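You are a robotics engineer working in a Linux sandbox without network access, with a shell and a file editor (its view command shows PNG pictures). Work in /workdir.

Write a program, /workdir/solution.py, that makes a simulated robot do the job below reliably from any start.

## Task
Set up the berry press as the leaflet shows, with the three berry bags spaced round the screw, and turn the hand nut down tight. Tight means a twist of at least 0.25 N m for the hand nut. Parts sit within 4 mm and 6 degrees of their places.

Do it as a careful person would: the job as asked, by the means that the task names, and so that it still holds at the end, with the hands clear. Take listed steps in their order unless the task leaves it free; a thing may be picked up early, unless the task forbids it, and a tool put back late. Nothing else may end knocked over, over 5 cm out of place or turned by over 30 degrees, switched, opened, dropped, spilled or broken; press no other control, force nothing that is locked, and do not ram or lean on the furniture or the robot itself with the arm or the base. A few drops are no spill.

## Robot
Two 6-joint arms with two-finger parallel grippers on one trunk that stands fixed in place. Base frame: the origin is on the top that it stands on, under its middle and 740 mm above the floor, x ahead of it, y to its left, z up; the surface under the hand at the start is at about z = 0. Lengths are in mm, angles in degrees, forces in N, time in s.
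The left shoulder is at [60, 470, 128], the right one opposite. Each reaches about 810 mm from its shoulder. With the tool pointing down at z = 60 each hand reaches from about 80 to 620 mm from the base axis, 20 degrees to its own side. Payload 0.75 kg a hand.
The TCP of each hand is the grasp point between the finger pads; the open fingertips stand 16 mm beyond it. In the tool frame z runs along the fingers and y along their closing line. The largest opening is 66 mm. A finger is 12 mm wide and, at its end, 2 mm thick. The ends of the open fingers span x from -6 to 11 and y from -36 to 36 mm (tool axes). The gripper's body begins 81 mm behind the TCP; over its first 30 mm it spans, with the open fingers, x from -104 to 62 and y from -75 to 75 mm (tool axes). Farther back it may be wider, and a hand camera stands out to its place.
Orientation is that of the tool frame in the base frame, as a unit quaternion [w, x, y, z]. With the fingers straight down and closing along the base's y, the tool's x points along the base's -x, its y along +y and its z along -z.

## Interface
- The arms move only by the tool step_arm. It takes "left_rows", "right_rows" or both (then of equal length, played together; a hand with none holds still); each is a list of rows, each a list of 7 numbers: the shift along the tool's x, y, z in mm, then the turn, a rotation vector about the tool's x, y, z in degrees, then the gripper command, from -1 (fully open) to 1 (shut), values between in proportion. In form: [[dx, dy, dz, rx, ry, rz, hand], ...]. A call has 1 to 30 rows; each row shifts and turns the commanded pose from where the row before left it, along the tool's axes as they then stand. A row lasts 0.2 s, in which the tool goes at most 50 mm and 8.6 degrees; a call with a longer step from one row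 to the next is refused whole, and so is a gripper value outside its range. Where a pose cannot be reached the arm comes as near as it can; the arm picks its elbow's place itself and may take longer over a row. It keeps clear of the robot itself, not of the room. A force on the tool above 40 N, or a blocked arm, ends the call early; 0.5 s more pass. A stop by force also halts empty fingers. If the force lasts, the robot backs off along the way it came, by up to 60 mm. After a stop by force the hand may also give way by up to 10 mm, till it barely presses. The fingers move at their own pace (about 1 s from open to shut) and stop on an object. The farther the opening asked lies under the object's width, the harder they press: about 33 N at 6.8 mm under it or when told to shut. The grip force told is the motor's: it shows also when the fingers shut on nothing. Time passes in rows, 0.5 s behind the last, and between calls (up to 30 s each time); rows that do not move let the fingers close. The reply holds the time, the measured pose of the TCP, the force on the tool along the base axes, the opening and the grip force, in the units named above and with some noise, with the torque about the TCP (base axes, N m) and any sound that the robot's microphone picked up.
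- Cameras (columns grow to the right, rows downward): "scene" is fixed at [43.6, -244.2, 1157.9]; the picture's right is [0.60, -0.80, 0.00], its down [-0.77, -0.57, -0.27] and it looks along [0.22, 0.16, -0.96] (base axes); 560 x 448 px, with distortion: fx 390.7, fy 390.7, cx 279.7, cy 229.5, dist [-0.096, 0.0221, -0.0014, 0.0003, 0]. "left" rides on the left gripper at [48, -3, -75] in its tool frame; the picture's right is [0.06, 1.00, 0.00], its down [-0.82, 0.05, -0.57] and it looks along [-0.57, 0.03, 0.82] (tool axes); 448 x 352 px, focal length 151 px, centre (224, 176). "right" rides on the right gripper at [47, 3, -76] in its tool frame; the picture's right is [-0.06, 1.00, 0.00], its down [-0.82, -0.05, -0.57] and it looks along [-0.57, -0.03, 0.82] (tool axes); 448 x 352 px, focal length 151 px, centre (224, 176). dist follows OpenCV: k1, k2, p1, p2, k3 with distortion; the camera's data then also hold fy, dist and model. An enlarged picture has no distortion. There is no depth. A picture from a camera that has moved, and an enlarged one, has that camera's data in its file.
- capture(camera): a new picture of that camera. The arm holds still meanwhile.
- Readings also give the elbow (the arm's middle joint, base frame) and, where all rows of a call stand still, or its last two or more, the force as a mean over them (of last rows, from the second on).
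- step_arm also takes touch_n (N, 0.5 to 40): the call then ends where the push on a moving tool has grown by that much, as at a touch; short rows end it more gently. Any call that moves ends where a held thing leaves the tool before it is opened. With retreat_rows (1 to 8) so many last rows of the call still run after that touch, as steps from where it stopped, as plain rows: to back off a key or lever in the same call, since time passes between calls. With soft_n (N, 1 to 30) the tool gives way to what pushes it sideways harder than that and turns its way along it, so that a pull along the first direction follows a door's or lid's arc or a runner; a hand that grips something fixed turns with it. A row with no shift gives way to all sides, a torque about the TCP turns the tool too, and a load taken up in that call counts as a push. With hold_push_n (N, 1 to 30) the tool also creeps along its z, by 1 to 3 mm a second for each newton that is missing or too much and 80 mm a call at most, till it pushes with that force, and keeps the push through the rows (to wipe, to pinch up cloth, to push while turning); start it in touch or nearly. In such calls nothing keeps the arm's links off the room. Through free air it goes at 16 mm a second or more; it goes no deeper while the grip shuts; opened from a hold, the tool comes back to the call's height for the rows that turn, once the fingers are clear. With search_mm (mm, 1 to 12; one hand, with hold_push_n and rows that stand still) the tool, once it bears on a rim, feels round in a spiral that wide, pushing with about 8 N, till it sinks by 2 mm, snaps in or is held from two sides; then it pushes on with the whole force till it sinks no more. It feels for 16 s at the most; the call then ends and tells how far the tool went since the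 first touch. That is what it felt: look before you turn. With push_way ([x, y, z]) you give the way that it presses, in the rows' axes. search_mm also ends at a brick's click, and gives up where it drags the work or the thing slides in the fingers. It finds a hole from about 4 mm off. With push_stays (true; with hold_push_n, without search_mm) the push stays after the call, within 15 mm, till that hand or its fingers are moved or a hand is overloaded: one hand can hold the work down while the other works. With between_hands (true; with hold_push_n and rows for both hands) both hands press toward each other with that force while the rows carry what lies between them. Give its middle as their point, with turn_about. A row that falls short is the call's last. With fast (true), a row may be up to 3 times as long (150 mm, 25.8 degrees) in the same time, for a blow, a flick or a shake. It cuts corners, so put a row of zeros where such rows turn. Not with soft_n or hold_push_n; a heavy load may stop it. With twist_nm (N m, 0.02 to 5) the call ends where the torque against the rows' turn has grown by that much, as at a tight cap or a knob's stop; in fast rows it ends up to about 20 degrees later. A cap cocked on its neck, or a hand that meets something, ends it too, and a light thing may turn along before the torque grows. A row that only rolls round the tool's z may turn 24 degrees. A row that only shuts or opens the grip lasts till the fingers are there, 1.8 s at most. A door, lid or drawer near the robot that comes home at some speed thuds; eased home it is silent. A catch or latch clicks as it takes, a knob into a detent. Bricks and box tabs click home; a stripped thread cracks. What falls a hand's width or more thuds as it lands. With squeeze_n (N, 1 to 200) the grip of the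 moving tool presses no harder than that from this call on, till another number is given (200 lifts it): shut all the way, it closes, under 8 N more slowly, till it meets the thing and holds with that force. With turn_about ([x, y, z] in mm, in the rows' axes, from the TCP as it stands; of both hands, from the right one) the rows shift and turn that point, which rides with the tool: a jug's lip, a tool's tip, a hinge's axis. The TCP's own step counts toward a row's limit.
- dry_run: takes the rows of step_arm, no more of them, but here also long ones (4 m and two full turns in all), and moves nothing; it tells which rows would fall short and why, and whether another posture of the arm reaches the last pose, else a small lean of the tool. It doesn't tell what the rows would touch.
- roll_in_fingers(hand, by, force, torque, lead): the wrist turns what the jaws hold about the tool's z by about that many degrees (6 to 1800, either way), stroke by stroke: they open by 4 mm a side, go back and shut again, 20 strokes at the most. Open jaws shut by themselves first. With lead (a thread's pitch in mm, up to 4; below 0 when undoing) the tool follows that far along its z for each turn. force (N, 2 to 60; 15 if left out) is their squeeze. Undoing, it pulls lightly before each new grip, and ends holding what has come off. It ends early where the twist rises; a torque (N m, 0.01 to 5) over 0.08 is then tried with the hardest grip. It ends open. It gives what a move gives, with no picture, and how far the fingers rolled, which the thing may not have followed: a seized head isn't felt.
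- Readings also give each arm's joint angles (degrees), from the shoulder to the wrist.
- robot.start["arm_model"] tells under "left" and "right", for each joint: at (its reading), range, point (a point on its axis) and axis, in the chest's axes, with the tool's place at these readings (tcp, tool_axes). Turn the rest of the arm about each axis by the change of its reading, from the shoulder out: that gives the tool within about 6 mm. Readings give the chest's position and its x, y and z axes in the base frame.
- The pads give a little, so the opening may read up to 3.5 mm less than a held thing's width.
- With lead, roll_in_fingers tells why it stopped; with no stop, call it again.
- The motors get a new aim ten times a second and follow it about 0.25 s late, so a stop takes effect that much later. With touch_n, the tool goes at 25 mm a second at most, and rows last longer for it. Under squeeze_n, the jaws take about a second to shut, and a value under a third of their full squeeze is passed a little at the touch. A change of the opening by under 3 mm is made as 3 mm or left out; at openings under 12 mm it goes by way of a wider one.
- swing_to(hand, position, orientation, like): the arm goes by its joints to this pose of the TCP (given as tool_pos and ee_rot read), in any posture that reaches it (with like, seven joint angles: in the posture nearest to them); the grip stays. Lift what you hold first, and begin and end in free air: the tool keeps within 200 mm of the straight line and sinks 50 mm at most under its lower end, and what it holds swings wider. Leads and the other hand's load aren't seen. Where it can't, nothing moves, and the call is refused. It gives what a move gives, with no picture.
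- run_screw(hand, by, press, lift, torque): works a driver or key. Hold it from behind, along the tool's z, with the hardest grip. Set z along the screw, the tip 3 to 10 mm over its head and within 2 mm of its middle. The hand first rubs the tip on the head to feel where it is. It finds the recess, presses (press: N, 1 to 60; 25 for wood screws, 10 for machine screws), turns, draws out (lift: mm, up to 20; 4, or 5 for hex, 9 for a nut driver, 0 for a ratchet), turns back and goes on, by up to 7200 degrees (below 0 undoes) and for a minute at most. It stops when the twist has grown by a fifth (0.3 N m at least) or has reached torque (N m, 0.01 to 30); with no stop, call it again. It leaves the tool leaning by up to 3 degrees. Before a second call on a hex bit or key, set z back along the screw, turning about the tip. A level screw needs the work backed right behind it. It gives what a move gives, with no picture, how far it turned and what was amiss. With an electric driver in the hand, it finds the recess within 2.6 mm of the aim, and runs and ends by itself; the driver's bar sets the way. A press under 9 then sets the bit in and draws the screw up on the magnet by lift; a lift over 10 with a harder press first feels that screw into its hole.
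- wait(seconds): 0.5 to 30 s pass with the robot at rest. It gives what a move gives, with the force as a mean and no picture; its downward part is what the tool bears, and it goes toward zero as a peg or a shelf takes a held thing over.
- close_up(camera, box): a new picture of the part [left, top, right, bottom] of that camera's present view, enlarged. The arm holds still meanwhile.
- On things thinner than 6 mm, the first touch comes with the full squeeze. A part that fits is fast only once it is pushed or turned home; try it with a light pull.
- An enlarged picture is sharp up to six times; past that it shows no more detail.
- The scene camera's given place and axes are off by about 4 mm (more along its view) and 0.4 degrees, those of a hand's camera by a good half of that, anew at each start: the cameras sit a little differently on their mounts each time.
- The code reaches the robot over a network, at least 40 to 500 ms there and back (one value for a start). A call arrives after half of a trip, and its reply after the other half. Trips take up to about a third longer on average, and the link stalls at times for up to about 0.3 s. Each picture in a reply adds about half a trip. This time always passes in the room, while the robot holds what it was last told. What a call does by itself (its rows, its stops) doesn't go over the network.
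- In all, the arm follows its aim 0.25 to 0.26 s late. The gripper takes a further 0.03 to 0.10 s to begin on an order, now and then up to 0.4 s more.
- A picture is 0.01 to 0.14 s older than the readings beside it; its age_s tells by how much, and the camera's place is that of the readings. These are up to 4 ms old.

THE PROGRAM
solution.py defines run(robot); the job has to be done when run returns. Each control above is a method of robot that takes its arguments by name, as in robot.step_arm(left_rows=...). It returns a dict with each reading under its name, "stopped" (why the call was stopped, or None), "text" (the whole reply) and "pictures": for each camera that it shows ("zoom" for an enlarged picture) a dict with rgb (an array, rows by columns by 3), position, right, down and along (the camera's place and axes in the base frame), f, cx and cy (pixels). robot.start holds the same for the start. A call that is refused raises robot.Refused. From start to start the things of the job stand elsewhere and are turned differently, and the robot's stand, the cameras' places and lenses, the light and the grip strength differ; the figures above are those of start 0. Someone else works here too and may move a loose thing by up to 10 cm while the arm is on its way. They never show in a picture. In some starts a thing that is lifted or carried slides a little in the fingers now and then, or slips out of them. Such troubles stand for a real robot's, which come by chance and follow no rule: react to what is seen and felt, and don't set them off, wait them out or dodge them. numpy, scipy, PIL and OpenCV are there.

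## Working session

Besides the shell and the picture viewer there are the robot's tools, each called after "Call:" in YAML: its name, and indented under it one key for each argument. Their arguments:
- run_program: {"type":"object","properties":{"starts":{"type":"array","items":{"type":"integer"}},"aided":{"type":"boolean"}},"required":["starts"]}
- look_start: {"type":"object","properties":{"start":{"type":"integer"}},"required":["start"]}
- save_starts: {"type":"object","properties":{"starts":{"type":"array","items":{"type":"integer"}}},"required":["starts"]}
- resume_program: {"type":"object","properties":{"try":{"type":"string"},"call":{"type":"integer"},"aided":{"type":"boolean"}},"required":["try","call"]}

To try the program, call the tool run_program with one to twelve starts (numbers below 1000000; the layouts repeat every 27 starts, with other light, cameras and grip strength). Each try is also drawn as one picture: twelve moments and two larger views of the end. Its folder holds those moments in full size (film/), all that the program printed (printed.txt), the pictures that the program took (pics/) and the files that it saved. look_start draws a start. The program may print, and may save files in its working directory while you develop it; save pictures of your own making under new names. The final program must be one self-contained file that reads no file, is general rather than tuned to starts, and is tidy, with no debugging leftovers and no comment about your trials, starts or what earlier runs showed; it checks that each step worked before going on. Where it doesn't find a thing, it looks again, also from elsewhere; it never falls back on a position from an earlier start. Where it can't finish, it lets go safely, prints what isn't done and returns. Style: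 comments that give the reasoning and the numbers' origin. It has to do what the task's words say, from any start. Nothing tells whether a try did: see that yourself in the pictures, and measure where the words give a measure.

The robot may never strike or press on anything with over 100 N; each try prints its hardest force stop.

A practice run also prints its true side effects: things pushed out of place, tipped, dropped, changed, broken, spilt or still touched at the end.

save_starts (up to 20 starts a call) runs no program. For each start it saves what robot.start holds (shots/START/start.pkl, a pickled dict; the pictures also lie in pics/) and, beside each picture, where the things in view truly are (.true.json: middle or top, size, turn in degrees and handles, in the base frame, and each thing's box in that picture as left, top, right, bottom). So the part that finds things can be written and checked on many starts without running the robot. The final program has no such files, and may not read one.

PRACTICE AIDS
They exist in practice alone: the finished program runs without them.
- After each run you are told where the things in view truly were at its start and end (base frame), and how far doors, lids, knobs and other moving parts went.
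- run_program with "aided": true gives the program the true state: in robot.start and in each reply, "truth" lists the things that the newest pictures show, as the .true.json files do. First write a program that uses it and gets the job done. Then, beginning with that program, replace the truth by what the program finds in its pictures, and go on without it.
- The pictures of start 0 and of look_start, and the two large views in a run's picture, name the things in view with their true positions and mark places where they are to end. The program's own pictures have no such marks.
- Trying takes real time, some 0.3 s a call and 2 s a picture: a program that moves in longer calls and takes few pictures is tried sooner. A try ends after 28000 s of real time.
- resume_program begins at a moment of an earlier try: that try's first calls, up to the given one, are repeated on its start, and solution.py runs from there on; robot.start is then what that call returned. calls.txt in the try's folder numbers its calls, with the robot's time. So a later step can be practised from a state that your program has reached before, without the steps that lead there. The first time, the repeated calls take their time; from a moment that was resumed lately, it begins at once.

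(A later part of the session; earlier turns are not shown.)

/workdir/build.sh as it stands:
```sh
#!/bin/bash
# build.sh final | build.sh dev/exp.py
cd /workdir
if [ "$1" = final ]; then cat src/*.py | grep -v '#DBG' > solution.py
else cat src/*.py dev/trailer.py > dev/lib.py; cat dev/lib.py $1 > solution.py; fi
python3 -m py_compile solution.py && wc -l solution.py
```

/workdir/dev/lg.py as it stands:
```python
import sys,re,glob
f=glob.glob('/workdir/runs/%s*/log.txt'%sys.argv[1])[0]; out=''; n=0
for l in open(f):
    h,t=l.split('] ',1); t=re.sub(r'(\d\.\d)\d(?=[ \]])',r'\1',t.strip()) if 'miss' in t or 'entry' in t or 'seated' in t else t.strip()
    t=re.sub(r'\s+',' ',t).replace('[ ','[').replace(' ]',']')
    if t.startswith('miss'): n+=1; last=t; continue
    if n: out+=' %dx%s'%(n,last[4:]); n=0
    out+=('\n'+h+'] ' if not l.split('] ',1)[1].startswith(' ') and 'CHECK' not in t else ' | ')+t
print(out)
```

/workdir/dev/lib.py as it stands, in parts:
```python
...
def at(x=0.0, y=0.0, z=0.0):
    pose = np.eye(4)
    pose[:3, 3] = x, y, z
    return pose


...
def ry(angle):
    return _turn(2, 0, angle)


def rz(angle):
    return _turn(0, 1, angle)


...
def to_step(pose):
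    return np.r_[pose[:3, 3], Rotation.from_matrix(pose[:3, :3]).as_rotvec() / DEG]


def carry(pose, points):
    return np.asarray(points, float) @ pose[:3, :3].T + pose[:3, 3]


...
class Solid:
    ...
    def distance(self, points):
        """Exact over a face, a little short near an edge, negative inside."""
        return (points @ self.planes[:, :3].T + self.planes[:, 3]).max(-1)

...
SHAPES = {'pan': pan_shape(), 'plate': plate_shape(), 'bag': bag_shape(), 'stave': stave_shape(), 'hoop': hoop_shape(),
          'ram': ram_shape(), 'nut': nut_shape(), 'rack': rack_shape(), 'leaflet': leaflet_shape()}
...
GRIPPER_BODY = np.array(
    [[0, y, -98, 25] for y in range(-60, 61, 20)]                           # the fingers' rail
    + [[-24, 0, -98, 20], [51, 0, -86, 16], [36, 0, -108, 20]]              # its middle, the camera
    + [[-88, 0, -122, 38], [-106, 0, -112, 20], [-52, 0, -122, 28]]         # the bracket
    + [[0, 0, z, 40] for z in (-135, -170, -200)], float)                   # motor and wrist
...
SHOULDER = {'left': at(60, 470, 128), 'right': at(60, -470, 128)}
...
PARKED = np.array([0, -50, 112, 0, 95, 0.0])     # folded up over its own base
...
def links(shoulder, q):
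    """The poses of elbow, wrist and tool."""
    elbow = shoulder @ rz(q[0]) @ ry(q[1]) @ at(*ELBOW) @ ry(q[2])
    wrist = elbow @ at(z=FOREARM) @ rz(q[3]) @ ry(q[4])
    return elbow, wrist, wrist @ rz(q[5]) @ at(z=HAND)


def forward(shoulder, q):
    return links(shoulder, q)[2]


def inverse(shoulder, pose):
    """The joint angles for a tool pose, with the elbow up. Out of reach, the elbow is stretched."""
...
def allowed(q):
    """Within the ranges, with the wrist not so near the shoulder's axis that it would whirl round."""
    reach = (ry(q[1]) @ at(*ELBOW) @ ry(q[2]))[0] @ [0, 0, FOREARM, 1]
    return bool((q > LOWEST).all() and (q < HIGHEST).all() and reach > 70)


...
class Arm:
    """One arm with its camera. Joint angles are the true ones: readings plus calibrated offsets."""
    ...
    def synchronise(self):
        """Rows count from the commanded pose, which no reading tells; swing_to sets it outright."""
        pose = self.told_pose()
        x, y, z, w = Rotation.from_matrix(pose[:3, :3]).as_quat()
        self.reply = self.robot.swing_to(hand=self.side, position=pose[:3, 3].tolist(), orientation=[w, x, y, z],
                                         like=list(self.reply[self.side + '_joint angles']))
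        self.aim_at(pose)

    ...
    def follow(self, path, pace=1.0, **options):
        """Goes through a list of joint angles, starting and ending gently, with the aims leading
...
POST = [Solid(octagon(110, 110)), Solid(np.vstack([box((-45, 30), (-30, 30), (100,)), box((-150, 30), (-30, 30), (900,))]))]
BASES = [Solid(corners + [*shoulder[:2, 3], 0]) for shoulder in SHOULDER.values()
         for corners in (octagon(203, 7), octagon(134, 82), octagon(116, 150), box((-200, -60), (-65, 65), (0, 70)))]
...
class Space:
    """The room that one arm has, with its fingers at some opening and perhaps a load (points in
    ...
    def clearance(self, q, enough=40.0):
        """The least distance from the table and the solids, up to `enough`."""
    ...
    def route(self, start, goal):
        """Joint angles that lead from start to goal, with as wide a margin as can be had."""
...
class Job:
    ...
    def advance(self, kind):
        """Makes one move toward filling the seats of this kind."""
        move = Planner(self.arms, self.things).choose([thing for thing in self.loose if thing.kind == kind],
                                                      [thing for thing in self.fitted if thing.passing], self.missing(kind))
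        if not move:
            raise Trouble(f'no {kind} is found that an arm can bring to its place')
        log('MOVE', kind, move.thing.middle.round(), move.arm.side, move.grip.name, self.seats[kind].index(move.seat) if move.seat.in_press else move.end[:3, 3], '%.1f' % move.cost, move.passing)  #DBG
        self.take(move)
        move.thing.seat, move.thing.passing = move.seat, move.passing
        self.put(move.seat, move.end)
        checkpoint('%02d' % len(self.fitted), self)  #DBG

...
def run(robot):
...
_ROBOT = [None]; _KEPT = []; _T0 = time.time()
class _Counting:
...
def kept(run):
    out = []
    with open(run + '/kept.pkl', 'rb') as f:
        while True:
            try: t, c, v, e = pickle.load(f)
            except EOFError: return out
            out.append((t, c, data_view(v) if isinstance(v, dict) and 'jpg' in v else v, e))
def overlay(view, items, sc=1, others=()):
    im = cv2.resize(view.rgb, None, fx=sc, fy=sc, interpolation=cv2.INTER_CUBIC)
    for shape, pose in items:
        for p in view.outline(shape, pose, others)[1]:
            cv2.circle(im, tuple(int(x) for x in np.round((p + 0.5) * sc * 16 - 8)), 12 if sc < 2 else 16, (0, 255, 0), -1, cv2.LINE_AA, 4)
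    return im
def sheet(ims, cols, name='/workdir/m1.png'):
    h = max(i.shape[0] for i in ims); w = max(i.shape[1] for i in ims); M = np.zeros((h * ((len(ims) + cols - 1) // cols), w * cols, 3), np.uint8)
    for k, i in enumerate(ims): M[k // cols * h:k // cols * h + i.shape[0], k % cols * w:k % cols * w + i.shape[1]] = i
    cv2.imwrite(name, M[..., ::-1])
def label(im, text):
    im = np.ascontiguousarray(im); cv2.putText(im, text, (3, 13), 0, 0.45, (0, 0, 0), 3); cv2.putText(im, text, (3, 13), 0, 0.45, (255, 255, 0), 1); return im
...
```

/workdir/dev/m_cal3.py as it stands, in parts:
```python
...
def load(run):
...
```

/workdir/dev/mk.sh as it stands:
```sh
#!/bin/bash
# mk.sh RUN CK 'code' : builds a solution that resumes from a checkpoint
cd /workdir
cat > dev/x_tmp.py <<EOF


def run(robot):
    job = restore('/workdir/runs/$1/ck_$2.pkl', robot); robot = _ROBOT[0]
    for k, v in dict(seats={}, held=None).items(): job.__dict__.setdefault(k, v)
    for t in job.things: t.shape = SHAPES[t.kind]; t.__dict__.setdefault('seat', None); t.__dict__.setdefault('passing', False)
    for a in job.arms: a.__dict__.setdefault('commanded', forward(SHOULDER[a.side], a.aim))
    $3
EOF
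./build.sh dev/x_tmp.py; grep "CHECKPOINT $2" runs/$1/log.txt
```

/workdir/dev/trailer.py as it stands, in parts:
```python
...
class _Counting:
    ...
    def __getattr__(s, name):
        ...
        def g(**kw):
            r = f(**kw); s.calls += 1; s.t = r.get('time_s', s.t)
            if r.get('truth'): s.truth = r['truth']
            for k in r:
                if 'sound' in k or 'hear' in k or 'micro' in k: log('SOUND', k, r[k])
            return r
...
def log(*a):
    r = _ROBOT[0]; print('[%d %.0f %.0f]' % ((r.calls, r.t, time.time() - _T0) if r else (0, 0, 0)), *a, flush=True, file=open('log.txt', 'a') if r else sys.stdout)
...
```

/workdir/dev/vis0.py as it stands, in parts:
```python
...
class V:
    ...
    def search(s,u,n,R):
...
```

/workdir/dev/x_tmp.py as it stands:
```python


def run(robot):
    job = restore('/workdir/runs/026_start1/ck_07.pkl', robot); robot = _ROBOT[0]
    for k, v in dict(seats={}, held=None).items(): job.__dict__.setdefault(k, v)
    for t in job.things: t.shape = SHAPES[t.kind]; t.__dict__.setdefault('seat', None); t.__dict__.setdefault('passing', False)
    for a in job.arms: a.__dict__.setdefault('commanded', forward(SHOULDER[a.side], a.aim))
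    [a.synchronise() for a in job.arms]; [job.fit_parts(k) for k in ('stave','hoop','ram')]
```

```bash
cd /workdir; cat > dev/mis.py <<'EOF'
import sys,subprocess,re
for r in sys.argv[1:]:
    L=subprocess.run(['python3','/workdir/dev/lg.py',r],capture_output=True,text=True).stdout.split('\n'); print('==',r); n=0; last=-1
    for i,l in enumerate(L):
        if 'MISHAP' in l or 'GAVE' in l:
            n+=1
            if n>int(5): break
            if 'no ' in l and 'is found' in l and n>2: continue
            for j in (i-1,i):
                if j>last: print(re.sub(r'things leaflet.*','things',L[j])[:1300]); last=j
EOF
python3 dev/mis.py 040_start8 040_start13 040_start11 040_start2
```

```text
== 040_start8
[426 762 819] MOVE stave [177. 459. 55.] left ([0, 0, 79], 90, 0) 8 1.3 False | found 0.89 [0.82 -0.45 1.21 0. -0.08 0.44] T[3 -2 -3] 5x [0.2 -0.4 14.1] | gap 13.0 33.2 [0.34 -1.26 12.99] | in hand 0.91 [1. -0.45 13.12 1.4 0.45 -0.16] T[3 -1 -2] tilt 2/2 | in hand 0.94 [0.11 0.01 -0.28 0.09 -0.04 0.07] T[4 -2 -2] | pan 0.67 46 [-0.36 -0.13 0.35] 2x [0.2 0.1 36.6] | entry [-0.6 2.4 -2.0] | in hand 0.91 [0. 0.13 -0.03 1.47 -0.29 -0.27] T[4 -2 -2] tilt 2/2 4x [-0.1 0.4 40.0] | entry [-0.5 1.5 -2.8] | in hand 0.89 [0.03 0.03 0.01 1.18 -0.09 0.07] T[4 -1 -2] 5x [-0.1 0.2 38.8] | entry [-0.7 0.0 -3.8] | in hand 0.89 [-0.01 -0.01 0.04 -0.06 -0.07 0.02] T[3 -1 -2] 5x [-0.7 0.0 38.1] | entry [-0.3 1.4 -0.8] | in hand 0.88 [-0.04 0.05 0.03 0.56 -0.2 0.08] T[4 -1 -3] 3x [-0.1 0.5 36.2] | entry [-1.4 0.4 -2.4] | in hand 0.91 [0. -0.01 0.04 -0.21 -0.48 -0.06] T[3 -1 -2] 2x [0.4 0.3 35.9] | entry [0.8 0.9 -4.4] | seated [3.8 -2.1 25.1] | found 0.44 [1.24 0.89 -0.33 -0.03 -0.02 1.06] T[-8 2 6] tilt 12/0
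[489 882 951] MISHAP the stave is not seen where it should be | found ram 0.27 0.66 [416.35 -175.54 26.74] lean 0
[713 1224 1399] things
[713 1224 1399] MISHAP no stave is found that an arm can bring to its place
== 040_start13
[183 318 360] MOVE bag [145. 149. 25.] right ([0, 0, 31], 0, 20) 1 2.6 False | found 0.76 [-0.18 -0.29 1.59 0.01 0.11 -0.] T[3 2 -2] 1x [0.0 0.0 -0.1] | gap 41.0 5.2 [-0.59 0.35 -0.94] | in hand 0.69 [3.19 0.44 -4.97 -0.76 0.12 0.28] T[6 9 -5] | in hand 0.75 [-0.82 -0.44 2.7 0. 0.46 -0.08] T[5 8 -3] | pan 0.78 122 [-0.1 -0.57 -0.38] 4x [-0.7 0.5 -0.8] | seated [-0.5 1.6 2.2] | found 0.85 [3.59 -0.54 1.52 -0.24 0.1 -0.04] T[3 3 -1]
[202 350 390] MISHAP the bag is off its place and will be set anew | CHECKPOINT 01 202
[202 350 391] MOVE bag [96. 222. 25.] left ([0, 0, 31], 0, 10) 1 6.3 False | found 0.87 [-3.17 -3.97 0.41 -0.23 0.08 0.01] T[3 2 -1] 1x [-0.4 -0.0 1.5] | gap 41.6 4.9 [-0.68 1.37 -0.6] | in hand 0.84 [-1.14 -0.26 -0. 0.02 -0.26 -0.] T[4 2 -1] | in hand 0.81 [1.47 -0.78 -11.28 -0.36 0.76 0.23] T[4 2 -1] tilt 1/3 | pan 0.82 110 [-0.29 -0.63 0.51] 1x [3.3 -8.3 28.4]
[217 386 424] MISHAP the left arm was stopped: stopped in row 5 (left hand): the force on the tool passed its limit at 40 N (the readings are from after the stop); the commanded pose is now the measured one | found stave 0.13 0.69 [473.42 494.42 55.34] lean 0 | found stave 0.14 0.85 [37.07 311.88 6.99] lean 90
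[426 661 817] MOVE bag [166. 204. 25.] right ([0, 0, 31], 0, 45) 1 5.1 False | found 0.84 [1.27 3.51 0.07 0.06 0. -0.01] T[3 3 0] 3x [-0.5 0.4 -2.3] | gap 42.2 4.8 [-1.22 0.47 -3.99] | in hand 0.78 [-0.78 -0.08 -4.06 -0.36 2.29 0.34] T[5 7 0] tilt 1/3 | in hand 0.56 [-10.55 -0.14 5.31 0.06 -0.05 -0.01] T[5 -12 15] tilt 4/1 | pan 0.81 170 [0.04 -0.1 -0.3] 4x [-6.0 4.0 27.]
[444 730 880] MISHAP the right arm was stopped: stopped in row 6 (right hand): the held thing left the tool; the commanded pose is now the measured one | found stave 0.14 0.84 [37.39 311.94 7.22] lean 90
[650 985 1248] MOVE bag [234. 414. 26.] left ([0, 0, 31], 0, 10) 1 6.8 False | found 0.84 [-0.9 -0.92 -0.09 -0.11 -0.04 -0.01] T[1 3 0] 2x [0.5 1.0 0.8] | gap 41.0 5.0 [0.55 1.43 -0.19] | in hand 0.84 [1.41 -0.4 -0.04 -0.05 -0.33 0.01] T[4 3 -1] | in hand 0.75 [1.65 0.02 -2.97 1.02 0.09 -0.17] T[3 2 -1] tilt 8/5 | pan 0.74 110 [-0.2 -0.42 0.48] 5x [-3.8 -3.2 0.1] | seated [-2.0 -3.2 -0.3] | found 0.81 [-7.96 -2.75 4.59 -0.55 0.19 0.18] T[4 7 -1] tilt 39/1
[673 1057 1314] MISHAP the bag is off its place and will be set anew | CHECKPOINT 01 673
== 040_start11
[202 306 341] MOVE bag [264. 343. 25.] left ([0, 0, 31], 0, 20) 2 2.5 False | found 0.85 [0.1 -0.29 -1.24 0.07 0.12 0.1] T[-1 3 1] 1x [0.7 -1.1 1.5] | gap 0.0 6.5 [-0.38 0.24 -0.46]
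[208 321 352] MISHAP the fingers shut to 0 mm on the bag | found leaflet 1.03 0.67 [635.92 99.52 128.57] lean 0 | found stave 0.11 0.70 [247.43 417. 56.16] lean 0 | found stave 0.14 0.69 [482.39 239.2 55.82] lean 0 | found stave 0.12 0.76 [114. 304.66 8.2] lean 89
[583 866 953] MOVE hoop [135. -285. 7.] right ([23.0, -70.0, 12.0], -162, 0) 0 11.4 False | found 0.85 [0.17 0.24 1. 0.03 0.11 -0.37] T[5 3 0] 1x [0.2 1.9 2.3] | gap 3.3 33.0 [0.03 1.33 1.08]
[590 881 965] MISHAP the right arm was stopped: stopped in row 5 (right hand): the held thing left the tool; the commanded pose is now the measured one
[731 1026 1142] MOVE nut [345. -175. 13.] right ([0, 0, 17], 0, 28) 0 4.1 False | found 0.90 [-0.4 0.17 -1.1 0. 0.02 0.18] 1x [-0.2 0.4 0.1] | gap 57.2 32.5 [0.13 0.59 -0.26] | in hand 0.85 [0.55 1. -1.49 0.12 0.27 0.3] | in hand 0.84 [0.03 0. -0.05 0.02 -0.03 0.02] | pan 0.00 0 [0. 0. 0.] 2x [-0.1 -0.1 7.8] | entry [0.0 0.4 -0.7]
[747 1049 1170] MISHAP the right arm was stopped: stopped in row 3 (right hand): the force on the tool passed its limit at 40 N (the readings are from after the stop); the commanded pose is now the measured one
== 040_start2
[223 390 436] MOVE bag [156. 259. 25.] left ([0, 0, 31], 0, 20) 2 2.4 False | found 0.82 [-0.04 -3.3 1.18 0.26 0.03 -0.01] T[-1 0 -2] 1x [0.3 -0.0 0.8] | gap 40.0 4.6 [-0.01 0.22 -0.73] | in hand 0.82 [0.26 -0.92 -1.23 1.02 0.5 -0.37] T[0 -1 -2] | in hand 0.81 [-0.07 -0.05 0.08 -0.08 0.25 0.03] T[0 -1 -2] | pan 0.84 142 [-0.04 0.36 0.33] 2x [0.4 -0.2 -0.2] | seated [1.4 -1.4 0.3] | found 0.85 [3.46 1.56 0.68 0.14 0.22 -0.04] T[-1 0 -1]
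[241 423 464] MISHAP the bag is off its place and will be set anew | CHECKPOINT 03 241
```

```bash
cd /workdir
python3 - <<'EOF'
p='dev/trailer.py'; s=open(p).read()
s=s.replace("            if r.get('truth')","            if getattr(s, '_talk', 0): log('TEXT', name, r['text'][:s._talk])\n            if r.get('truth')")
open(p,'w').write(s)
EOF
grep CHECKPOINT runs/040_start8/log.txt | tail -3; dev/mk.sh 040_start8 13 "robot._talk=420
    move = Planner(job.arms, job.things).choose([t for t in job.loose if t.kind == 'stave'], [], job.missing('stave')); job.use(move.arm); job.move=move; move.thing.put(move.start); arm=move.arm
    arm.opening=move.grip.opening; job.travel(at(z=HOVER)@move.start@move.grip.pose); tool=move.start@move.grip.pose
    arm.line(at(z=12)@tool,pace=0.45); log(arm.q, arm.miss(tool,PAD)); arm.line(tool,pace=0.4); log(arm.q,arm.miss(tool,PAD), list(arm.reply))
    log(robot.dry_run(left_rows=[[0,0,10,0,0,0,0]]*4))"
```

```text
[380 684 729] CHECKPOINT 11 380
[407 732 783] CHECKPOINT 12 407
[426 762 819] CHECKPOINT 13 426
1806 solution.py
[426 762 819] CHECKPOINT 13 426
```

Call:
resume_program:
  try: "040_start8"
  call: 426
  aided: true

```text
start 8: the program ran to its end; ended at 772 s after 4 calls; force stops 0; side effects: none; picture: runs/041_start8/film.png
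truly, at the start (base frame, mm): press pan middle [283.0, 46.0, 85.0], turned -91.0 degrees; drain plate middle [427.0, -336.0, 10.0], turned -165.0 degrees; berry bag middle [240.0, -98.0, 25.0], turned 1.0 degrees; berry bag middle [218.0, 267.0, 25.0], turned 7.0 degrees; berry bag middle [128.0, 222.0, 25.0], turned 76.0 degrees; stave middle [190.0, 347.0, 7.0], turned -42.0 degrees; stave middle [427.0, 274.0, 54.0], turned -71.0 degrees; stave middle [313.0, 492.0, 54.0], turned 178.0 degrees; stave middle [456.0, 139.0, 54.0], turned -78.0 degrees; stave middle [179.0, 458.0, 54.0], turned -176.0 degrees; stave middle [246.0, 397.0, 54.0], turned -127.0 degrees; stave middle [208.0, 194.0, 54.0], turned 113.0 degrees; stave middle [46.0, 301.0, 54.0], turned 15.0 degrees; stave middle [422.0, 331.0, 54.0], turned -103.0 degrees; stave middle [230.0, 532.0, 54.0], turned 106.0 degrees; hoop middle [133.0, -267.0, 8.0], turned 30.0 degrees
truly, at the end (base frame, mm): press pan middle [283.0, 46.0, 85.0], turned -91.0 degrees; drain plate middle [294.0, 45.0, 56.0], turned 178.0 degrees; berry bag middle [313.0, 16.0, 74.0], turned 31.0 degrees; berry bag middle [313.0, 77.0, 74.0], turned -69.0 degrees; berry bag middle [258.0, 45.0, 74.0], turned 76.0 degrees; stave middle [314.0, 109.0, 84.0], turned 72.0 degrees; stave middle [313.0, -19.0, 84.0], turned -73.0 degrees; stave middle [238.0, 7.0, 84.0], turned 35.0 degrees; stave middle [346.0, 5.0, 84.0], turned 143.0 degrees; stave middle [179.0, 458.0, 54.0], turned -176.0 degrees; stave middle [348.0, 84.0, 84.0], turned -145.0 degrees; stave middle [239.0, 85.0, 84.0], turned 143.0 degrees; stave middle [360.0, 44.0, 84.0], turned 179.0 degrees; stave middle [271.0, -18.0, 84.0], turned -109.0 degrees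; stave middle [226.0, 47.0, 84.0], turned -1.0 degrees; hoop middle [133.0, -267.0, 8.0], turned 30.0 degrees
```

```bash
cd /workdir; cut -c1-900 runs/041_start8/log.txt
```

```text
[427 769 584] TEXT step_arm time_s: 768.6
left_tool_pos: [180.4, 455.1, 144.5]
left_ee_rot: [0.003, 0.693, 0.721, 0.012]
left_wrist_force: [4.3, -2.3, 3.3]
left_wrist_torque: [0.02, 0.27, 0.05]
left_finger_gap: 31.0
left_finger_force: 0.0
left_joint angles: [8.6, -47.5, 0.0, 143.3, -1.0, 83.2, -79.0]
left_elbow: [-119.0, 497.2, 374.9]
right_tool_pos: [204.3, -475.7, 324.8]
right_ee_rot: [0.197, 0.04, 0.98, -0.006]
right_wrist_force: [-0.3, -0.3
[428 770 585] TEXT step_arm time_s: 770.2
left_tool_pos: [180.0, 455.9, 104.4]
left_ee_rot: [0.007, 0.695, 0.719, 0.012]
left_wrist_force: [-3.0, -0.6, 4.4]
left_wrist_torque: [0.11, 0.25, 0.01]
left_finger_gap: 31.0
left_finger_force: 0.1
left_joint angles: [7.8, -46.0, 0.0, 150.5, -0.7, 74.2, -80.1]
left_elbow: [-112.9, 494.1, 379.0]
right_tool_pos: [204.2, -475.7, 324.8]
right_ee_rot: [0.197, 0.04, 0.98, -0.006]
right_wrist_force: [-0.7, -0.
[428 770 585] [ -7.48 -46.11 150.77  -0.16  74.7   79.05] [-0.89  0.15 15.32]
[429 771 586] TEXT step_arm time_s: 771.4
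left_tool_pos: [179.8, 456.0, 104.1]
left_ee_rot: [0.006, 0.695, 0.719, 0.011]
left_wrist_force: [-3.5, -0.6, 3.7]
left_wrist_torque: [0.15, 0.24, 0.04]
left_finger_gap: 31.0
left_finger_force: 0.1
left_joint angles: [7.7, -45.9, 0.0, 150.6, -0.7, 74.1, -80.2]
left_elbow: [-113.0, 493.1, 378.9]
left hand out of reach, approached as far as the arm can: row 2 (row 2: the arm would meet the robot's body; s
[429 771 586] [ -7.4  -45.99 150.78  -0.19  74.73  79.13] [-1.12  0.24 15.03] ['stopped', 'text', 'time_s', 'left_tool_pos', 'left_ee_rot', 'left_wrist_force', 'left_wrist_torque', 'left_finger_gap', 'left_finger_force', 'left_joint angles', 'left_elbow', 'left hand out of reach, approached as far as the arm can', 'right_tool_pos', 'right_ee_rot', 'right_wrist_force', 'right_wrist_torque', 'right_finger_gap', 'right_finger_force', 'right_joint angles', 'right_elbow', "left joints allow a turn about the tool's z of", 'chest position', 'chest axes', 'truth', 'pictures']
[430 771 586] TEXT dry_run left hand would fall short: row 1, 2, 3, 4 (row 1: the arm would meet the robot's body; short by 10.0 mm and 0.0 degrees; no clear posture reaches the last pose from here)
[430 771 586] {'stopped': None, 'text': "left hand would fall short: row 1, 2, 3, 4 (row 1: the arm would meet the robot's body; short by 10.0 mm and 0.0 degrees; no clear posture reaches the last pose from here)", 'left hand would fall short': "row 1, 2, 3, 4 (row 1: the arm would meet the robot's body; short by 10.0 mm and 0.0 degrees; no clear posture reaches the last pose from here)", 'truth': [{'name': 'press pan', 'centre': [283.0, 46.0, 85.0], 'size': [208.0, 228.0, 170.0], 'yaw': -91.0, 'tilt': 0, 'foot_top_z': [0.0, 170.0]}, {'name': 'drain plate', 'centre': [294.0, 45.0, 56.0], 'size': [114.0, 111.0, 20.0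], 'yaw': 178.0, 'tilt': 0, 'foot_top_z': [46.0, 66.0]}, {'name': 'berry bag', 'centre': [313.0, 16.0, 74.0], 'size': [43.0, 42.0, 50.0], 'yaw': 31.0, 'tilt': 0, 'foot_top_z': [49.0, 99.0]}, {'name': 'berry bag', 'centre': [313.0, 77.0, 74.0], 'size': [43.0, 42.0, 50.0], 'yaw':
```

```bash
cd /workdir; cat > dev/x_dry.py <<'EOF'


def run(robot):
    robot = _ROBOT[0] = _Counting(robot)
    arms = [Arm(robot, s) for s in ('left', 'right')]
    for a in arms: a.synchronise(); a.follow([PARKED])
    rng = np.random.default_rng(0); out = []
    for arm in arms:
        sp = Space(arm, [], 30); n = 0
        while n < 350:
            p = rng.uniform([-80, -100, 5], [400, 660, 200]) * [1, 1 if arm.side == 'left' else -1, 1]
            pose = at(*p) @ rz(rng.uniform(0, 360)) @ ry(180 - rng.choice([0, 10, 20, 30, -10, -20, -30, 45, 60, 75, 90, -45, -60, -75]))
            q = inverse(arm.shoulder, pose)
            if not allowed(q): continue
            c = sp.clearance(q, 70)
            if c < 0 or (c > 45 and q[2] < 140) or c >= p[2] - 17: continue
            try: path = sp.route(arm.q, q)
            except Trouble: continue
            dense = []
            for a, b in zip([arm.q] + path, path):
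                k = int(abs(b - a).max() / 14) + 1; dense += [a + (b - a) * (i + 1) / k for i in range(k)]
            if len(dense) > 30: continue
            poses = [arm.commanded] + [forward(arm.shoulder, x) for x in dense]
            rows = [[round(float(v), 2) for v in to_step(inv(a) @ b)] + [0.1] for a, b in zip(poses, poses[1:])]
            try: text = robot.dry_run(**{arm.side + '_rows': rows})['text']
            except robot.Refused as e: text = 'REFUSED %s' % e
            out.append((arm.side, q, c, len(rows), text)); n += 1
    pickle.dump(out, open('dry.pkl', 'wb'))
EOF
./build.sh dev/x_dry.py
```

```text
1822 solution.py
```

Call:
run_program:
  starts: [8]
  aided: true

```text
start 8: the program ran to its end; ended at 229 s after 704 calls; force stops 0; side effects: none; picture: runs/042_start8/film.png
truly, at the start (base frame, mm): press pan middle [283.0, 46.0, 85.0], turned -91.0 degrees; drain plate middle [427.0, -336.0, 10.0], turned -165.0 degrees; berry bag middle [240.0, -98.0, 25.0], turned 1.0 degrees; berry bag middle [218.0, 267.0, 25.0], turned 7.0 degrees; berry bag middle [128.0, 222.0, 25.0], turned 76.0 degrees; stave middle [190.0, 347.0, 7.0], turned -42.0 degrees; stave middle [427.0, 274.0, 54.0], turned -71.0 degrees; stave middle [313.0, 492.0, 54.0], turned 178.0 degrees; stave middle [456.0, 139.0, 54.0], turned -78.0 degrees; stave middle [179.0, 458.0, 54.0], turned -176.0 degrees; stave middle [246.0, 397.0, 54.0], turned -127.0 degrees; stave middle [208.0, 194.0, 54.0], turned 113.0 degrees; stave middle [46.0, 301.0, 54.0], turned 15.0 degrees; stave middle [422.0, 331.0, 54.0], turned -103.0 degrees; stave middle [230.0, 532.0, 54.0], turned 106.0 degrees; hoop middle [133.0, -267.0, 8.0], turned 30.0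 degrees
truly, at the end (base frame, mm): press pan middle [283.0, 46.0, 85.0], turned -91.0 degrees; drain plate middle [427.0, -336.0, 10.0], turned -165.0 degrees; berry bag middle [240.0, -98.0, 25.0], turned 1.0 degrees; berry bag middle [218.0, 267.0, 25.0], turned 7.0 degrees; berry bag middle [128.0, 222.0, 25.0], turned 76.0 degrees; stave middle [190.0, 347.0, 7.0], turned -42.0 degrees; stave middle [427.0, 274.0, 54.0], turned -71.0 degrees; stave middle [313.0, 492.0, 54.0], turned 178.0 degrees; stave middle [456.0, 139.0, 54.0], turned -78.0 degrees; stave middle [179.0, 458.0, 54.0], turned -176.0 degrees; stave middle [246.0, 397.0, 54.0], turned -127.0 degrees; stave middle [208.0, 194.0, 54.0], turned 113.0 degrees; stave middle [46.0, 301.0, 54.0], turned 15.0 degrees; stave middle [422.0, 331.0, 54.0], turned -103.0 degrees; stave middle [230.0, 532.0, 54.0], turned 106.0 degrees; hoop middle [133.0, -267.0, 8.0], turned 30.0 degrees
```

```bash
cd /workdir/dev; cat > t_dry.py <<'EOF'
from lib import *
import re,collections
D=pickle.load(open('../runs/042_start8/dry.pkl','rb'))
print(collections.Counter(re.sub(r'[\d.]+(, [\d.]+)*','N',t)[:130].replace('left','').replace('right','') for *_,t in D).most_common(8))
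class A: pass
rows=[]
for side,q,c,n,t in D:
    a=A(); a.side=side; a.shoulder=SHOULDER[side]
    def cl(S):
        sp=Space(a,[],30); sp.solids=S; sp.middles=np.array([s.middle for s in S]); sp.radii=np.array([s.radius for s in S])
        e,w,tool=links(a.shoulder,q); pts=np.vstack([carry(tool,sp.balls[:,:3]),e[:3,3]+(w-e)[:3,3]*np.linspace(0,1,7)[:,None]]); r=np.r_[sp.balls[:,3],np.full(7,42.)]
        d=np.array([s.distance(pts)-r for s in S]); i,j=np.unravel_index(d.argmin(),d.shape); return d[i,j],i,j-len(sp.balls)+len(GRIPPER_BODY)
    m=re.search(r"row (\d+): the arm would meet the robot's body; short by ([\d.]+)",t)
    rows.append((side,q,cl(BASES),cl(POST),n,m and (int(m[1]),float(m[2]))))
for name,k in (('base',2),('post',3)):
    for lo in range(0,70,5):
        R=[r for r in rows if lo<=r[k][0]<lo+5 and r[5-k][0]>r[k][0]]
        print(name,lo,len(R),[(r[k][1]%4,int(r[k][2]),int(r[1][2]),r[4]-r[5][0],r[5][1]) for r in R if r[5]][:12],sum(bool(r[5]) for r in R))
EOF
python3 t_dry.py | sed 's/np.int64(\([-0-9]*\))/\1/g'
```

```text
[('every row is in reach', 634), (" hand would fall short: row N (row N: the arm would meet the robot's body; short by N mm and N degrees; no clear posture reach", 35), (" hand would fall short: row N (row N: the arm would meet the robot's body; short by N mm and N degrees; no clear posture reac", 30), (" hand would fall short: row N (row N: the arm would meet the robot's body; short by N mm and N degrees; another posture of the", 1)]
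base 0 16 [(2, 6, 156, 3, 9.0), (2, 6, 155, 1, 12.0), (2, -8, 147, 4, 15.0), (2, 10, 152, 0, 15.0), (1, -8, 154, 1, 12.0), (2, -70, 150, 0, 6.0), (1, 10, 159, 0, 7.0), (2, -8, 148, 2, 6.0), (1, -5, 153, 5, 6.0), (1, 6, 153, 6, 6.0), (1, -97, 147, 3, 16.0), (1, -143, 142, 0, 5.0)] 13
base 5 24 [(1, -110, 140, 0, 11.0), (1, 0, 154, 5, 3.0), (2, 10, 158, 3, 3.0), (3, 10, 161, 1, 4.0), (2, 6, 156, 6, 8.0), (2, 0, 152, 0, 6.0), (2, -70, 147, 1, 12.0), (2, 0, 150, 2, 7.0), (2, 6, 155, 3, 13.0), (2, 8, 154, 2, 7.0), (2, 0, 151, 0, 10.0), (2, 6, 150, 1, 5.0)] 17
base 10 22 [(2, -136, 146, 4, 3.0), (0, -88, 138, 2, 13.0), (2, -176, 140, 0, 12.0), (2, 0, 151, 2, 12.0), (1, 6, 155, 4, 12.0)] 5
base 15 24 [(1, -162, 137, 0, 3.0), (0, -4, 149, 4, 9.0), (1, -11, 145, 5, 11.0), (1, 6, 162, 2, 9.0), (1, 10, 162, 0, 11.0), (2, 6, 153, 3, 6.0), (2, 0, 148, 2, 4.0), (2, 0, 154, 3, 12.0), (3, -165, 140, 2, 18.0)] 9
base 20 36 [(2, 6, 152, 2, 6.0), (1, -99, 139, 2, 10.0), (2, 0, 152, 0, 14.0), (0, -110, 146, 2, 14.0), (1, 6, 148, 1, 6.0), (1, -163, 146, 4, 3.0), (2, -162, 149, 1, 41.0)] 7
base 25 31 [(2, 8, 147, 0, 37.0), (0, -76, 150, 1, 14.0), (2, -89, 161, 0, 6.0), (1, 6, 146, 1, 8.0), (2, 8, 146, 0, 11.0)] 5
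base 30 29 [(0, -138, 148, 2, 3.0), (1, -74, 140, 0, 5.0), (1, -11, 142, 0, 15.0), (1, -4, 145, 0, 25.0), (1, -5, 145, 0, 28.0), (1, 0, 150, 0, 7.0)] 6
base 35 31 [(1, -11, 141, 0, 17.0)] 1
base 40 17 [(2, 12, 143, 0, 14.0)] 1
base 45 20 [] 0
base 50 22 [] 0
base 55 21 [] 0
base 60 11 [] 0
base 65 14 [] 0
post 0 20 [] 0
post 5 18 [] 0
post 10 22 [] 0
post 15 20 [] 0
post 20 26 [] 0
post 25 23 [] 0
post 30 9 [] 0
post 35 20 [] 0
post 40 20 [] 0
post 45 4 [] 0
post 50 5 [] 0
post 55 5 [] 0
post 60 1 [] 0
post 65 2 [] 0
```

```bash
cd /workdir/dev; cat > t_dry2.py <<'EOF'
from lib import *
import re
D=pickle.load(open('../runs/042_start8/dry.pkl','rb'))
X=[];Y=[]
for side,q,c,n,t in D:
    m=re.search(r"short: row ([\d, ]+) \(",t); bad=bool(m) and (n in [int(x) for x in m[1].split(',')])
    if m and not bad: continue
    X.append(links(at(z=128),q)); Y.append(bad)
Y=np.array(Y); print(len(Y),Y.sum())
res=[]
for z0,z1 in itertools.product((-200,-160,-130,-100),(-100,-80,-60,-40,-20,0,16)):
  for dx in (0,-20,-40):
    for h0,h1 in itertools.product((0,60),(60,90,128,160,200)):
        d=[]
        for e,w,t in X:
            p=carry(t,np.c_[np.full(12,dx),np.zeros(12),np.linspace(z0,z1,12)]); d.append(np.hypot(norm(p[:,:2],axis=1),p[:,2]-p[:,2].clip(h0,h1)).min())
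        d=np.array(d); thr=np.sort(d[Y])[-1]; res.append(((d[~Y]<=thr).sum(),(d[~Y]<=np.sort(d[Y])[-4]).sum(),z0,z1,dx,h0,h1,round(thr)))
for r in sorted(res)[:8]: print([int(x) for x in r])
EOF
python3 t_dry2.py
```

```text
700 66
[75, 51, -100, -80, 0, 0, 60, 199]
[75, 51, -100, -80, 0, 60, 60, 199]
[82, 53, -130, -80, 0, 0, 60, 199]
[82, 53, -130, -80, 0, 60, 60, 199]
[83, 55, -160, -80, 0, 0, 60, 199]
[83, 55, -160, -80, 0, 60, 60, 199]
[84, 59, -100, -80, -20, 0, 60, 203]
[84, 59, -100, -80, -20, 60, 60, 203]
```

```bash
cd /workdir; for r in 039_start4 039_start7 040_start2 040_start8 040_start11 040_start12 040_start18; do python3 dev/lg.py $r | grep "MOVE bag" | grep " False" | grep "pan" | sed -E 's/.*(left|right) \(\[0, 0, [0-9]+\], 0, (-?[0-9]+)\)[^|]*\| found [0-9.]+ \[[^]]*\] (T\[[^]]*\])[^|]*\| gap [0-9.]+ [0-9.]+ /\1 \2 \3 /; s/\[(-?[0-9.]+ -?[0-9.]+ -?[0-9.]+) -?[0-9.]+ -?[0-9.]+ -?[0-9.]+\]/[\1]/g; s/\| pan [0-9.]+ [0-9]+//; s/\| CHECK.*//; s/in hand //g; s/([0-9]\.[0-9])[0-9]([] ])/\1\2/g' ; done
```

```text
left 20 T[-1 4 5] [0.6 -0.1 0.1] | 0.9 [5.1 0.2 -7.0] T[4 0 0] | 0.9 [0.1 0.2 -0.4] T[4 -1 0]  [-0.3 0.5 -0.3] 1x [-0.8 0.8 -1.9] | seated [0.0 -0.5 1.1] | found 0.9 [-0.3 -0.3 3.2] T[4 -1 -2] 
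right 20 T[3 1 -3] [-0.7 -0.8 -1.7] | 0.9 [0.5 0.1 0.2] T[3 -1 -1] | 0.9 [-0.1 0.1 1.0] T[4 -1 0]  [-0.5 -0.1 0.1] 1x [0.0 -1.1 -1.] | seated [-0.0 0.7 0.0] | found 0.9 [1.5 0.7 2.1] T[4 0 -2] 
left 20 T[3 -1 0] [0.1 -0.3 -0.4] | 0.9 [1.6 0.5 -2.9] T[5 -1 -2] | 0.9 [-1.6 0.6 1.9] T[3 -1 0]  [-0.3 0.1 -0.1] 1x [-0.2 -0.6 -1.3] | seated [-0. -0.3 1.1] | found 0.9 [0.0 -0.3 0.6] T[4 -1 0] 
right 20 T[6 -4 3] [-0.4 -1.1 -6.2] | 0.9 [2.8 0.9 -4.5] T[1 -4 5] | 0.9 [0.3 0.3 -1.9] T[2 -4 4] tilt 2/0  [-0.1 0.1 0.1] 1x [0.5 -0.5 -0.8] | seated [0.7 -0.7 -3.1] | found 0.9 [0.1 -1.3 1.2] T[2 -2 -1] 
left 20 T[2 -2 0] [-1.4 -0.1 -0.7] | 0.9 [0.5 0.1 -1.1] T[2 -2 0] | 0.9 [-0.3 -0.0 0.1] T[2 -2 0]  [-0.2 0.3 -0.3] 1x [-0.6 0.3 -1.4] | seated [0.0 -1.1 0.3] | found 0.9 [-0.3 -0.5 0.6] T[1 -2 0] 
left 20 T[2 -1 -1] [0.2 -1.2 0.8] | 0.9 [1.0 0.4 0.5] T[1 -3 -1] | 0.9 [0.2 0.0 -0.4] T[1 -4 -1]  [0.0 0.6 -0.4] 2x [-0.7 -0.7 -0.5] | seated [-0.0 -1.9 1.9] | found 0.9 [1.7 0.5 2.9] T[1 -3 -2] 
left 20 T[-2 0 0] [0.6 0.9 -1.5] | 0.8 [0.6 -0.2 -3.3] T[-1 -2 -1] | 0.8 [-0.7 0.2 0.9] T[-1 -1 -1]  [0.2 -0.0 0.1] 1x [1.0 0.6 1.2] | seated [0.6 -0.5 0.5] | found 0.7 [0.6 1.9 1.4] T[-1 0 -1] 
right 20 T[-1 -1 -1] [-0.1 -1.4 -5.1] | 0.8 [-2.7 1.7 -4.4] T[0 0 0] | 0.8 [0.0 0.2 -0.3] T[-1 0 -1]  [-0.4 -0.3 0.1] 1x [0.6 0.7 0.5] | seated [0.5 1.1 -0.6] | found 0.8 [1.1 -0.7 1.7] T[0 -1 -2] 
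left 20 T[-1 0 -2] [-0.0 0.2 -0.7] | 0.8 [0.2 -0.9 -1.2] T[0 -1 -2] | 0.8 [-0.0 -0.0 0.0] T[0 -1 -2]  [-0.0 0.3 0.3] 2x [0.4 -0.2 -0.2] | seated [1.4 -1.4 0.3] | found 0.8 [3.4 1.5 0.6] T[-1 0 -1]
left 20 T[-1 0 -1] [-0.7 -0.3 -2.3] | 0.8 [-1.2 -0.6 -2.3] T[-1 -1 0] | 0.8 [0.4 -0.1 -0.4] T[0 0 -1]  [-0.5 0.3 0.3] 1x [-0.8 0.4 -2.1] | seated [0.9 -0.5 0.0] | found 0.8 [1.6 0.5 0.4] T[-1 -1 0] 
right 20 T[2 -2 0] [-0.7 -0.0 0.3] | 0.8 [0.1 1.5 -0.5] T[3 -2 0] | 0.8 [-0.0 0.1 0.0] T[3 -1 0]  [-0.3 -0.3 0.2] 2x [0.5 0.9 -0.8] | seated [0.7 0.9 0.9] | found 0.8 [2.2 -2.0 1.2] T[3 -2 -1] 
left 20 T[3 -2 0] [-0.7 0.3 0.8] | 0.8 [-0.7 -0.1 -0.1] T[4 -2 -2] | 0.7 [-0.2 -0.2 0.4] T[3 -2 -1]  [-0.8 0.3 0.6] 1x [-1.0 -0.4 0.0] | seated [1.4 -1.2 0.6] | found 0.8 [2.2 0.0 0.0] T[2 -2 0] 
left 20 T[2 -1 -2] [0.9 -0.7 -0.3] | 0.8 [1.8 -0.1 -0.7] T[4 -2 -1] | 0.8 [-0.1 -0.0 0.6] T[3 -1 0]  [-0.2 0.5 0.3] 1x [1.2 0.3 -1.1] | seated [0.7 -0.3 0.3] | found 0.8 [-0.7 1.4 2.7] T[4 -1 -3] 
right 20 T[4 3 1] [-0.8 -0.2 -3.9] | 0.8 [-1.8 0.8 -4.7] T[4 4 -1] | 0.8 [-0.0 -0. 0.] T[5 4 -1]  [-0.1 -0.4 -0.] 2x [0.0 0.9 -0.2] | seated [0.3 1.8 0.1] | found 0.8 [1.1 -2.6 1.7] T[4 4 -1] 
left 20 T[3 2 -1] [0.0 -0.0 -1.1] | 0.8 [-0.9 -1.0 -1.] T[4 3 -1] | 0.8 [-0.4 -0.1 0.5] T[3 4 0]  [-0.1 0.7 -0.2] 1x [0.5 0.4 -0.8] | seated [0.3 -1.0 0.3] | found 0.7 [0.2 1.6 2.5] T[3 3 -2] 
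left 20 T[2 3 -1] [-0.9 -1.3 -0.0] | 0.8 [2.1 -0.7 -0.5] T[6 3 -1] | 0.8 [-0.9 0.4 1.4] T[5 4 0]  [-0.8 0.1 -0.0] 1x [0.7 0.5 -0.] | seated [1.4 -0.5 0.2] | found 0.8 [1.3 0.2 1.3] T[5 4 -1] 
left 10 T[-1 2 0] [0.0 -0.4 -1.] | 0.8 [-0.1 0.1 -1.8] T[-1 1 -1] | 0.8 [0.2 0.0 -0.3] T[0 2 -1]  [-0.4 -0.1 0.4] 2x [0.8 -0.6 1.2] | seated [0.7 -0.4 -1.6] | found 0.8 [0.5 -0.5 0.7] T[-1 1 -1] 
left 20 T[-1 1 0] [0.2 -0.1 -1.2] | 0.8 [1.8 -0.3 -1.6] T[0 -1 -1] | 0.8 [-1.2 0.6 1.2] T[-1 1 -1]  [-0.2 0.3 0.2] 1x [0.0 -0.0 -0.1] | seated [-0.3 -1.3 0.2] | found 0.8 [1.3 -0.8 0.5] T[0 1 0] 
left 20 T[-1 1 -1] [-1.6 -0.6 -1.5] | 0.8 [1.4 0.4 -1.4] T[0 1 -1] | 0.8 [-0.1 -0.1 0.4] T[0 0 -1]  [-0.5 0.3 0.2] 1x [-0.4 -0.6 -0.5] | seated [0.3 -1.1 0.2] | found 0.8 [0.1 -0.8 0.6] T[-1 1 0] 
left 20 T[-1 0 -2] [-0.3 0.2 -0.6] | 0.8 [-0.5 0.0 1.3] T[-1 4 0] | 0.8 [-0.2 -0.0 0.3] T[0 4 0]  [-0.1 0.3 0.1] 3x [-1.0 -0.0 0.4] | seated [-1.2 -1.1 0.5] | found 0.8 [0.4 -0.7 1.7] T[0 4 -2] 
right 20 T[-2 1 -2] [-0.0 -1.5 -3.2] | 0.7 [0.3 1.0 -2.0] T[0 5 -1] | 0.8 [-0.1 0.0 0.8] T[0 4 0]  [0.0 -0.4 0.4] 5x [-0.2 -1.0 -0.0] | seated [0.3 0.4 -0.4] | found 0.7 [2.2 -0.9 2.4] T[0 4 -2] 
left 20 T[-3 1 0] [0.4 -0.4 0.2] | 0.8 [0.5 1.0 -0.5] T[0 4 -1] | 0.8 [0.1 -0.0 0.0] T[0 4 0]  [-0.4 0.2 -0.0] 1x [-0.9 -0.6 -0.7] | seated [0.2 -1.3 0.8] | found 0.8 [0.5 -1.2 1.3] T[0 4 -1] 
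```

```bash
cd /workdir/dev; python3 - <<'EOF'
from lib import *
K=[k for k in kept('../runs/040_start13') if k[0] in('find','hand') and k[3][0]=='bag'][:8]
sheet([label(cv2.resize(overlay(v,[(SHAPES[e[0]],e[1])],2),None,fx=0.4,fy=0.4,interpolation=cv2.INTER_AREA),'%s %d'%(t,c)) for t,c,v,e in K],4)
EOF
```

```text
(no output)
```

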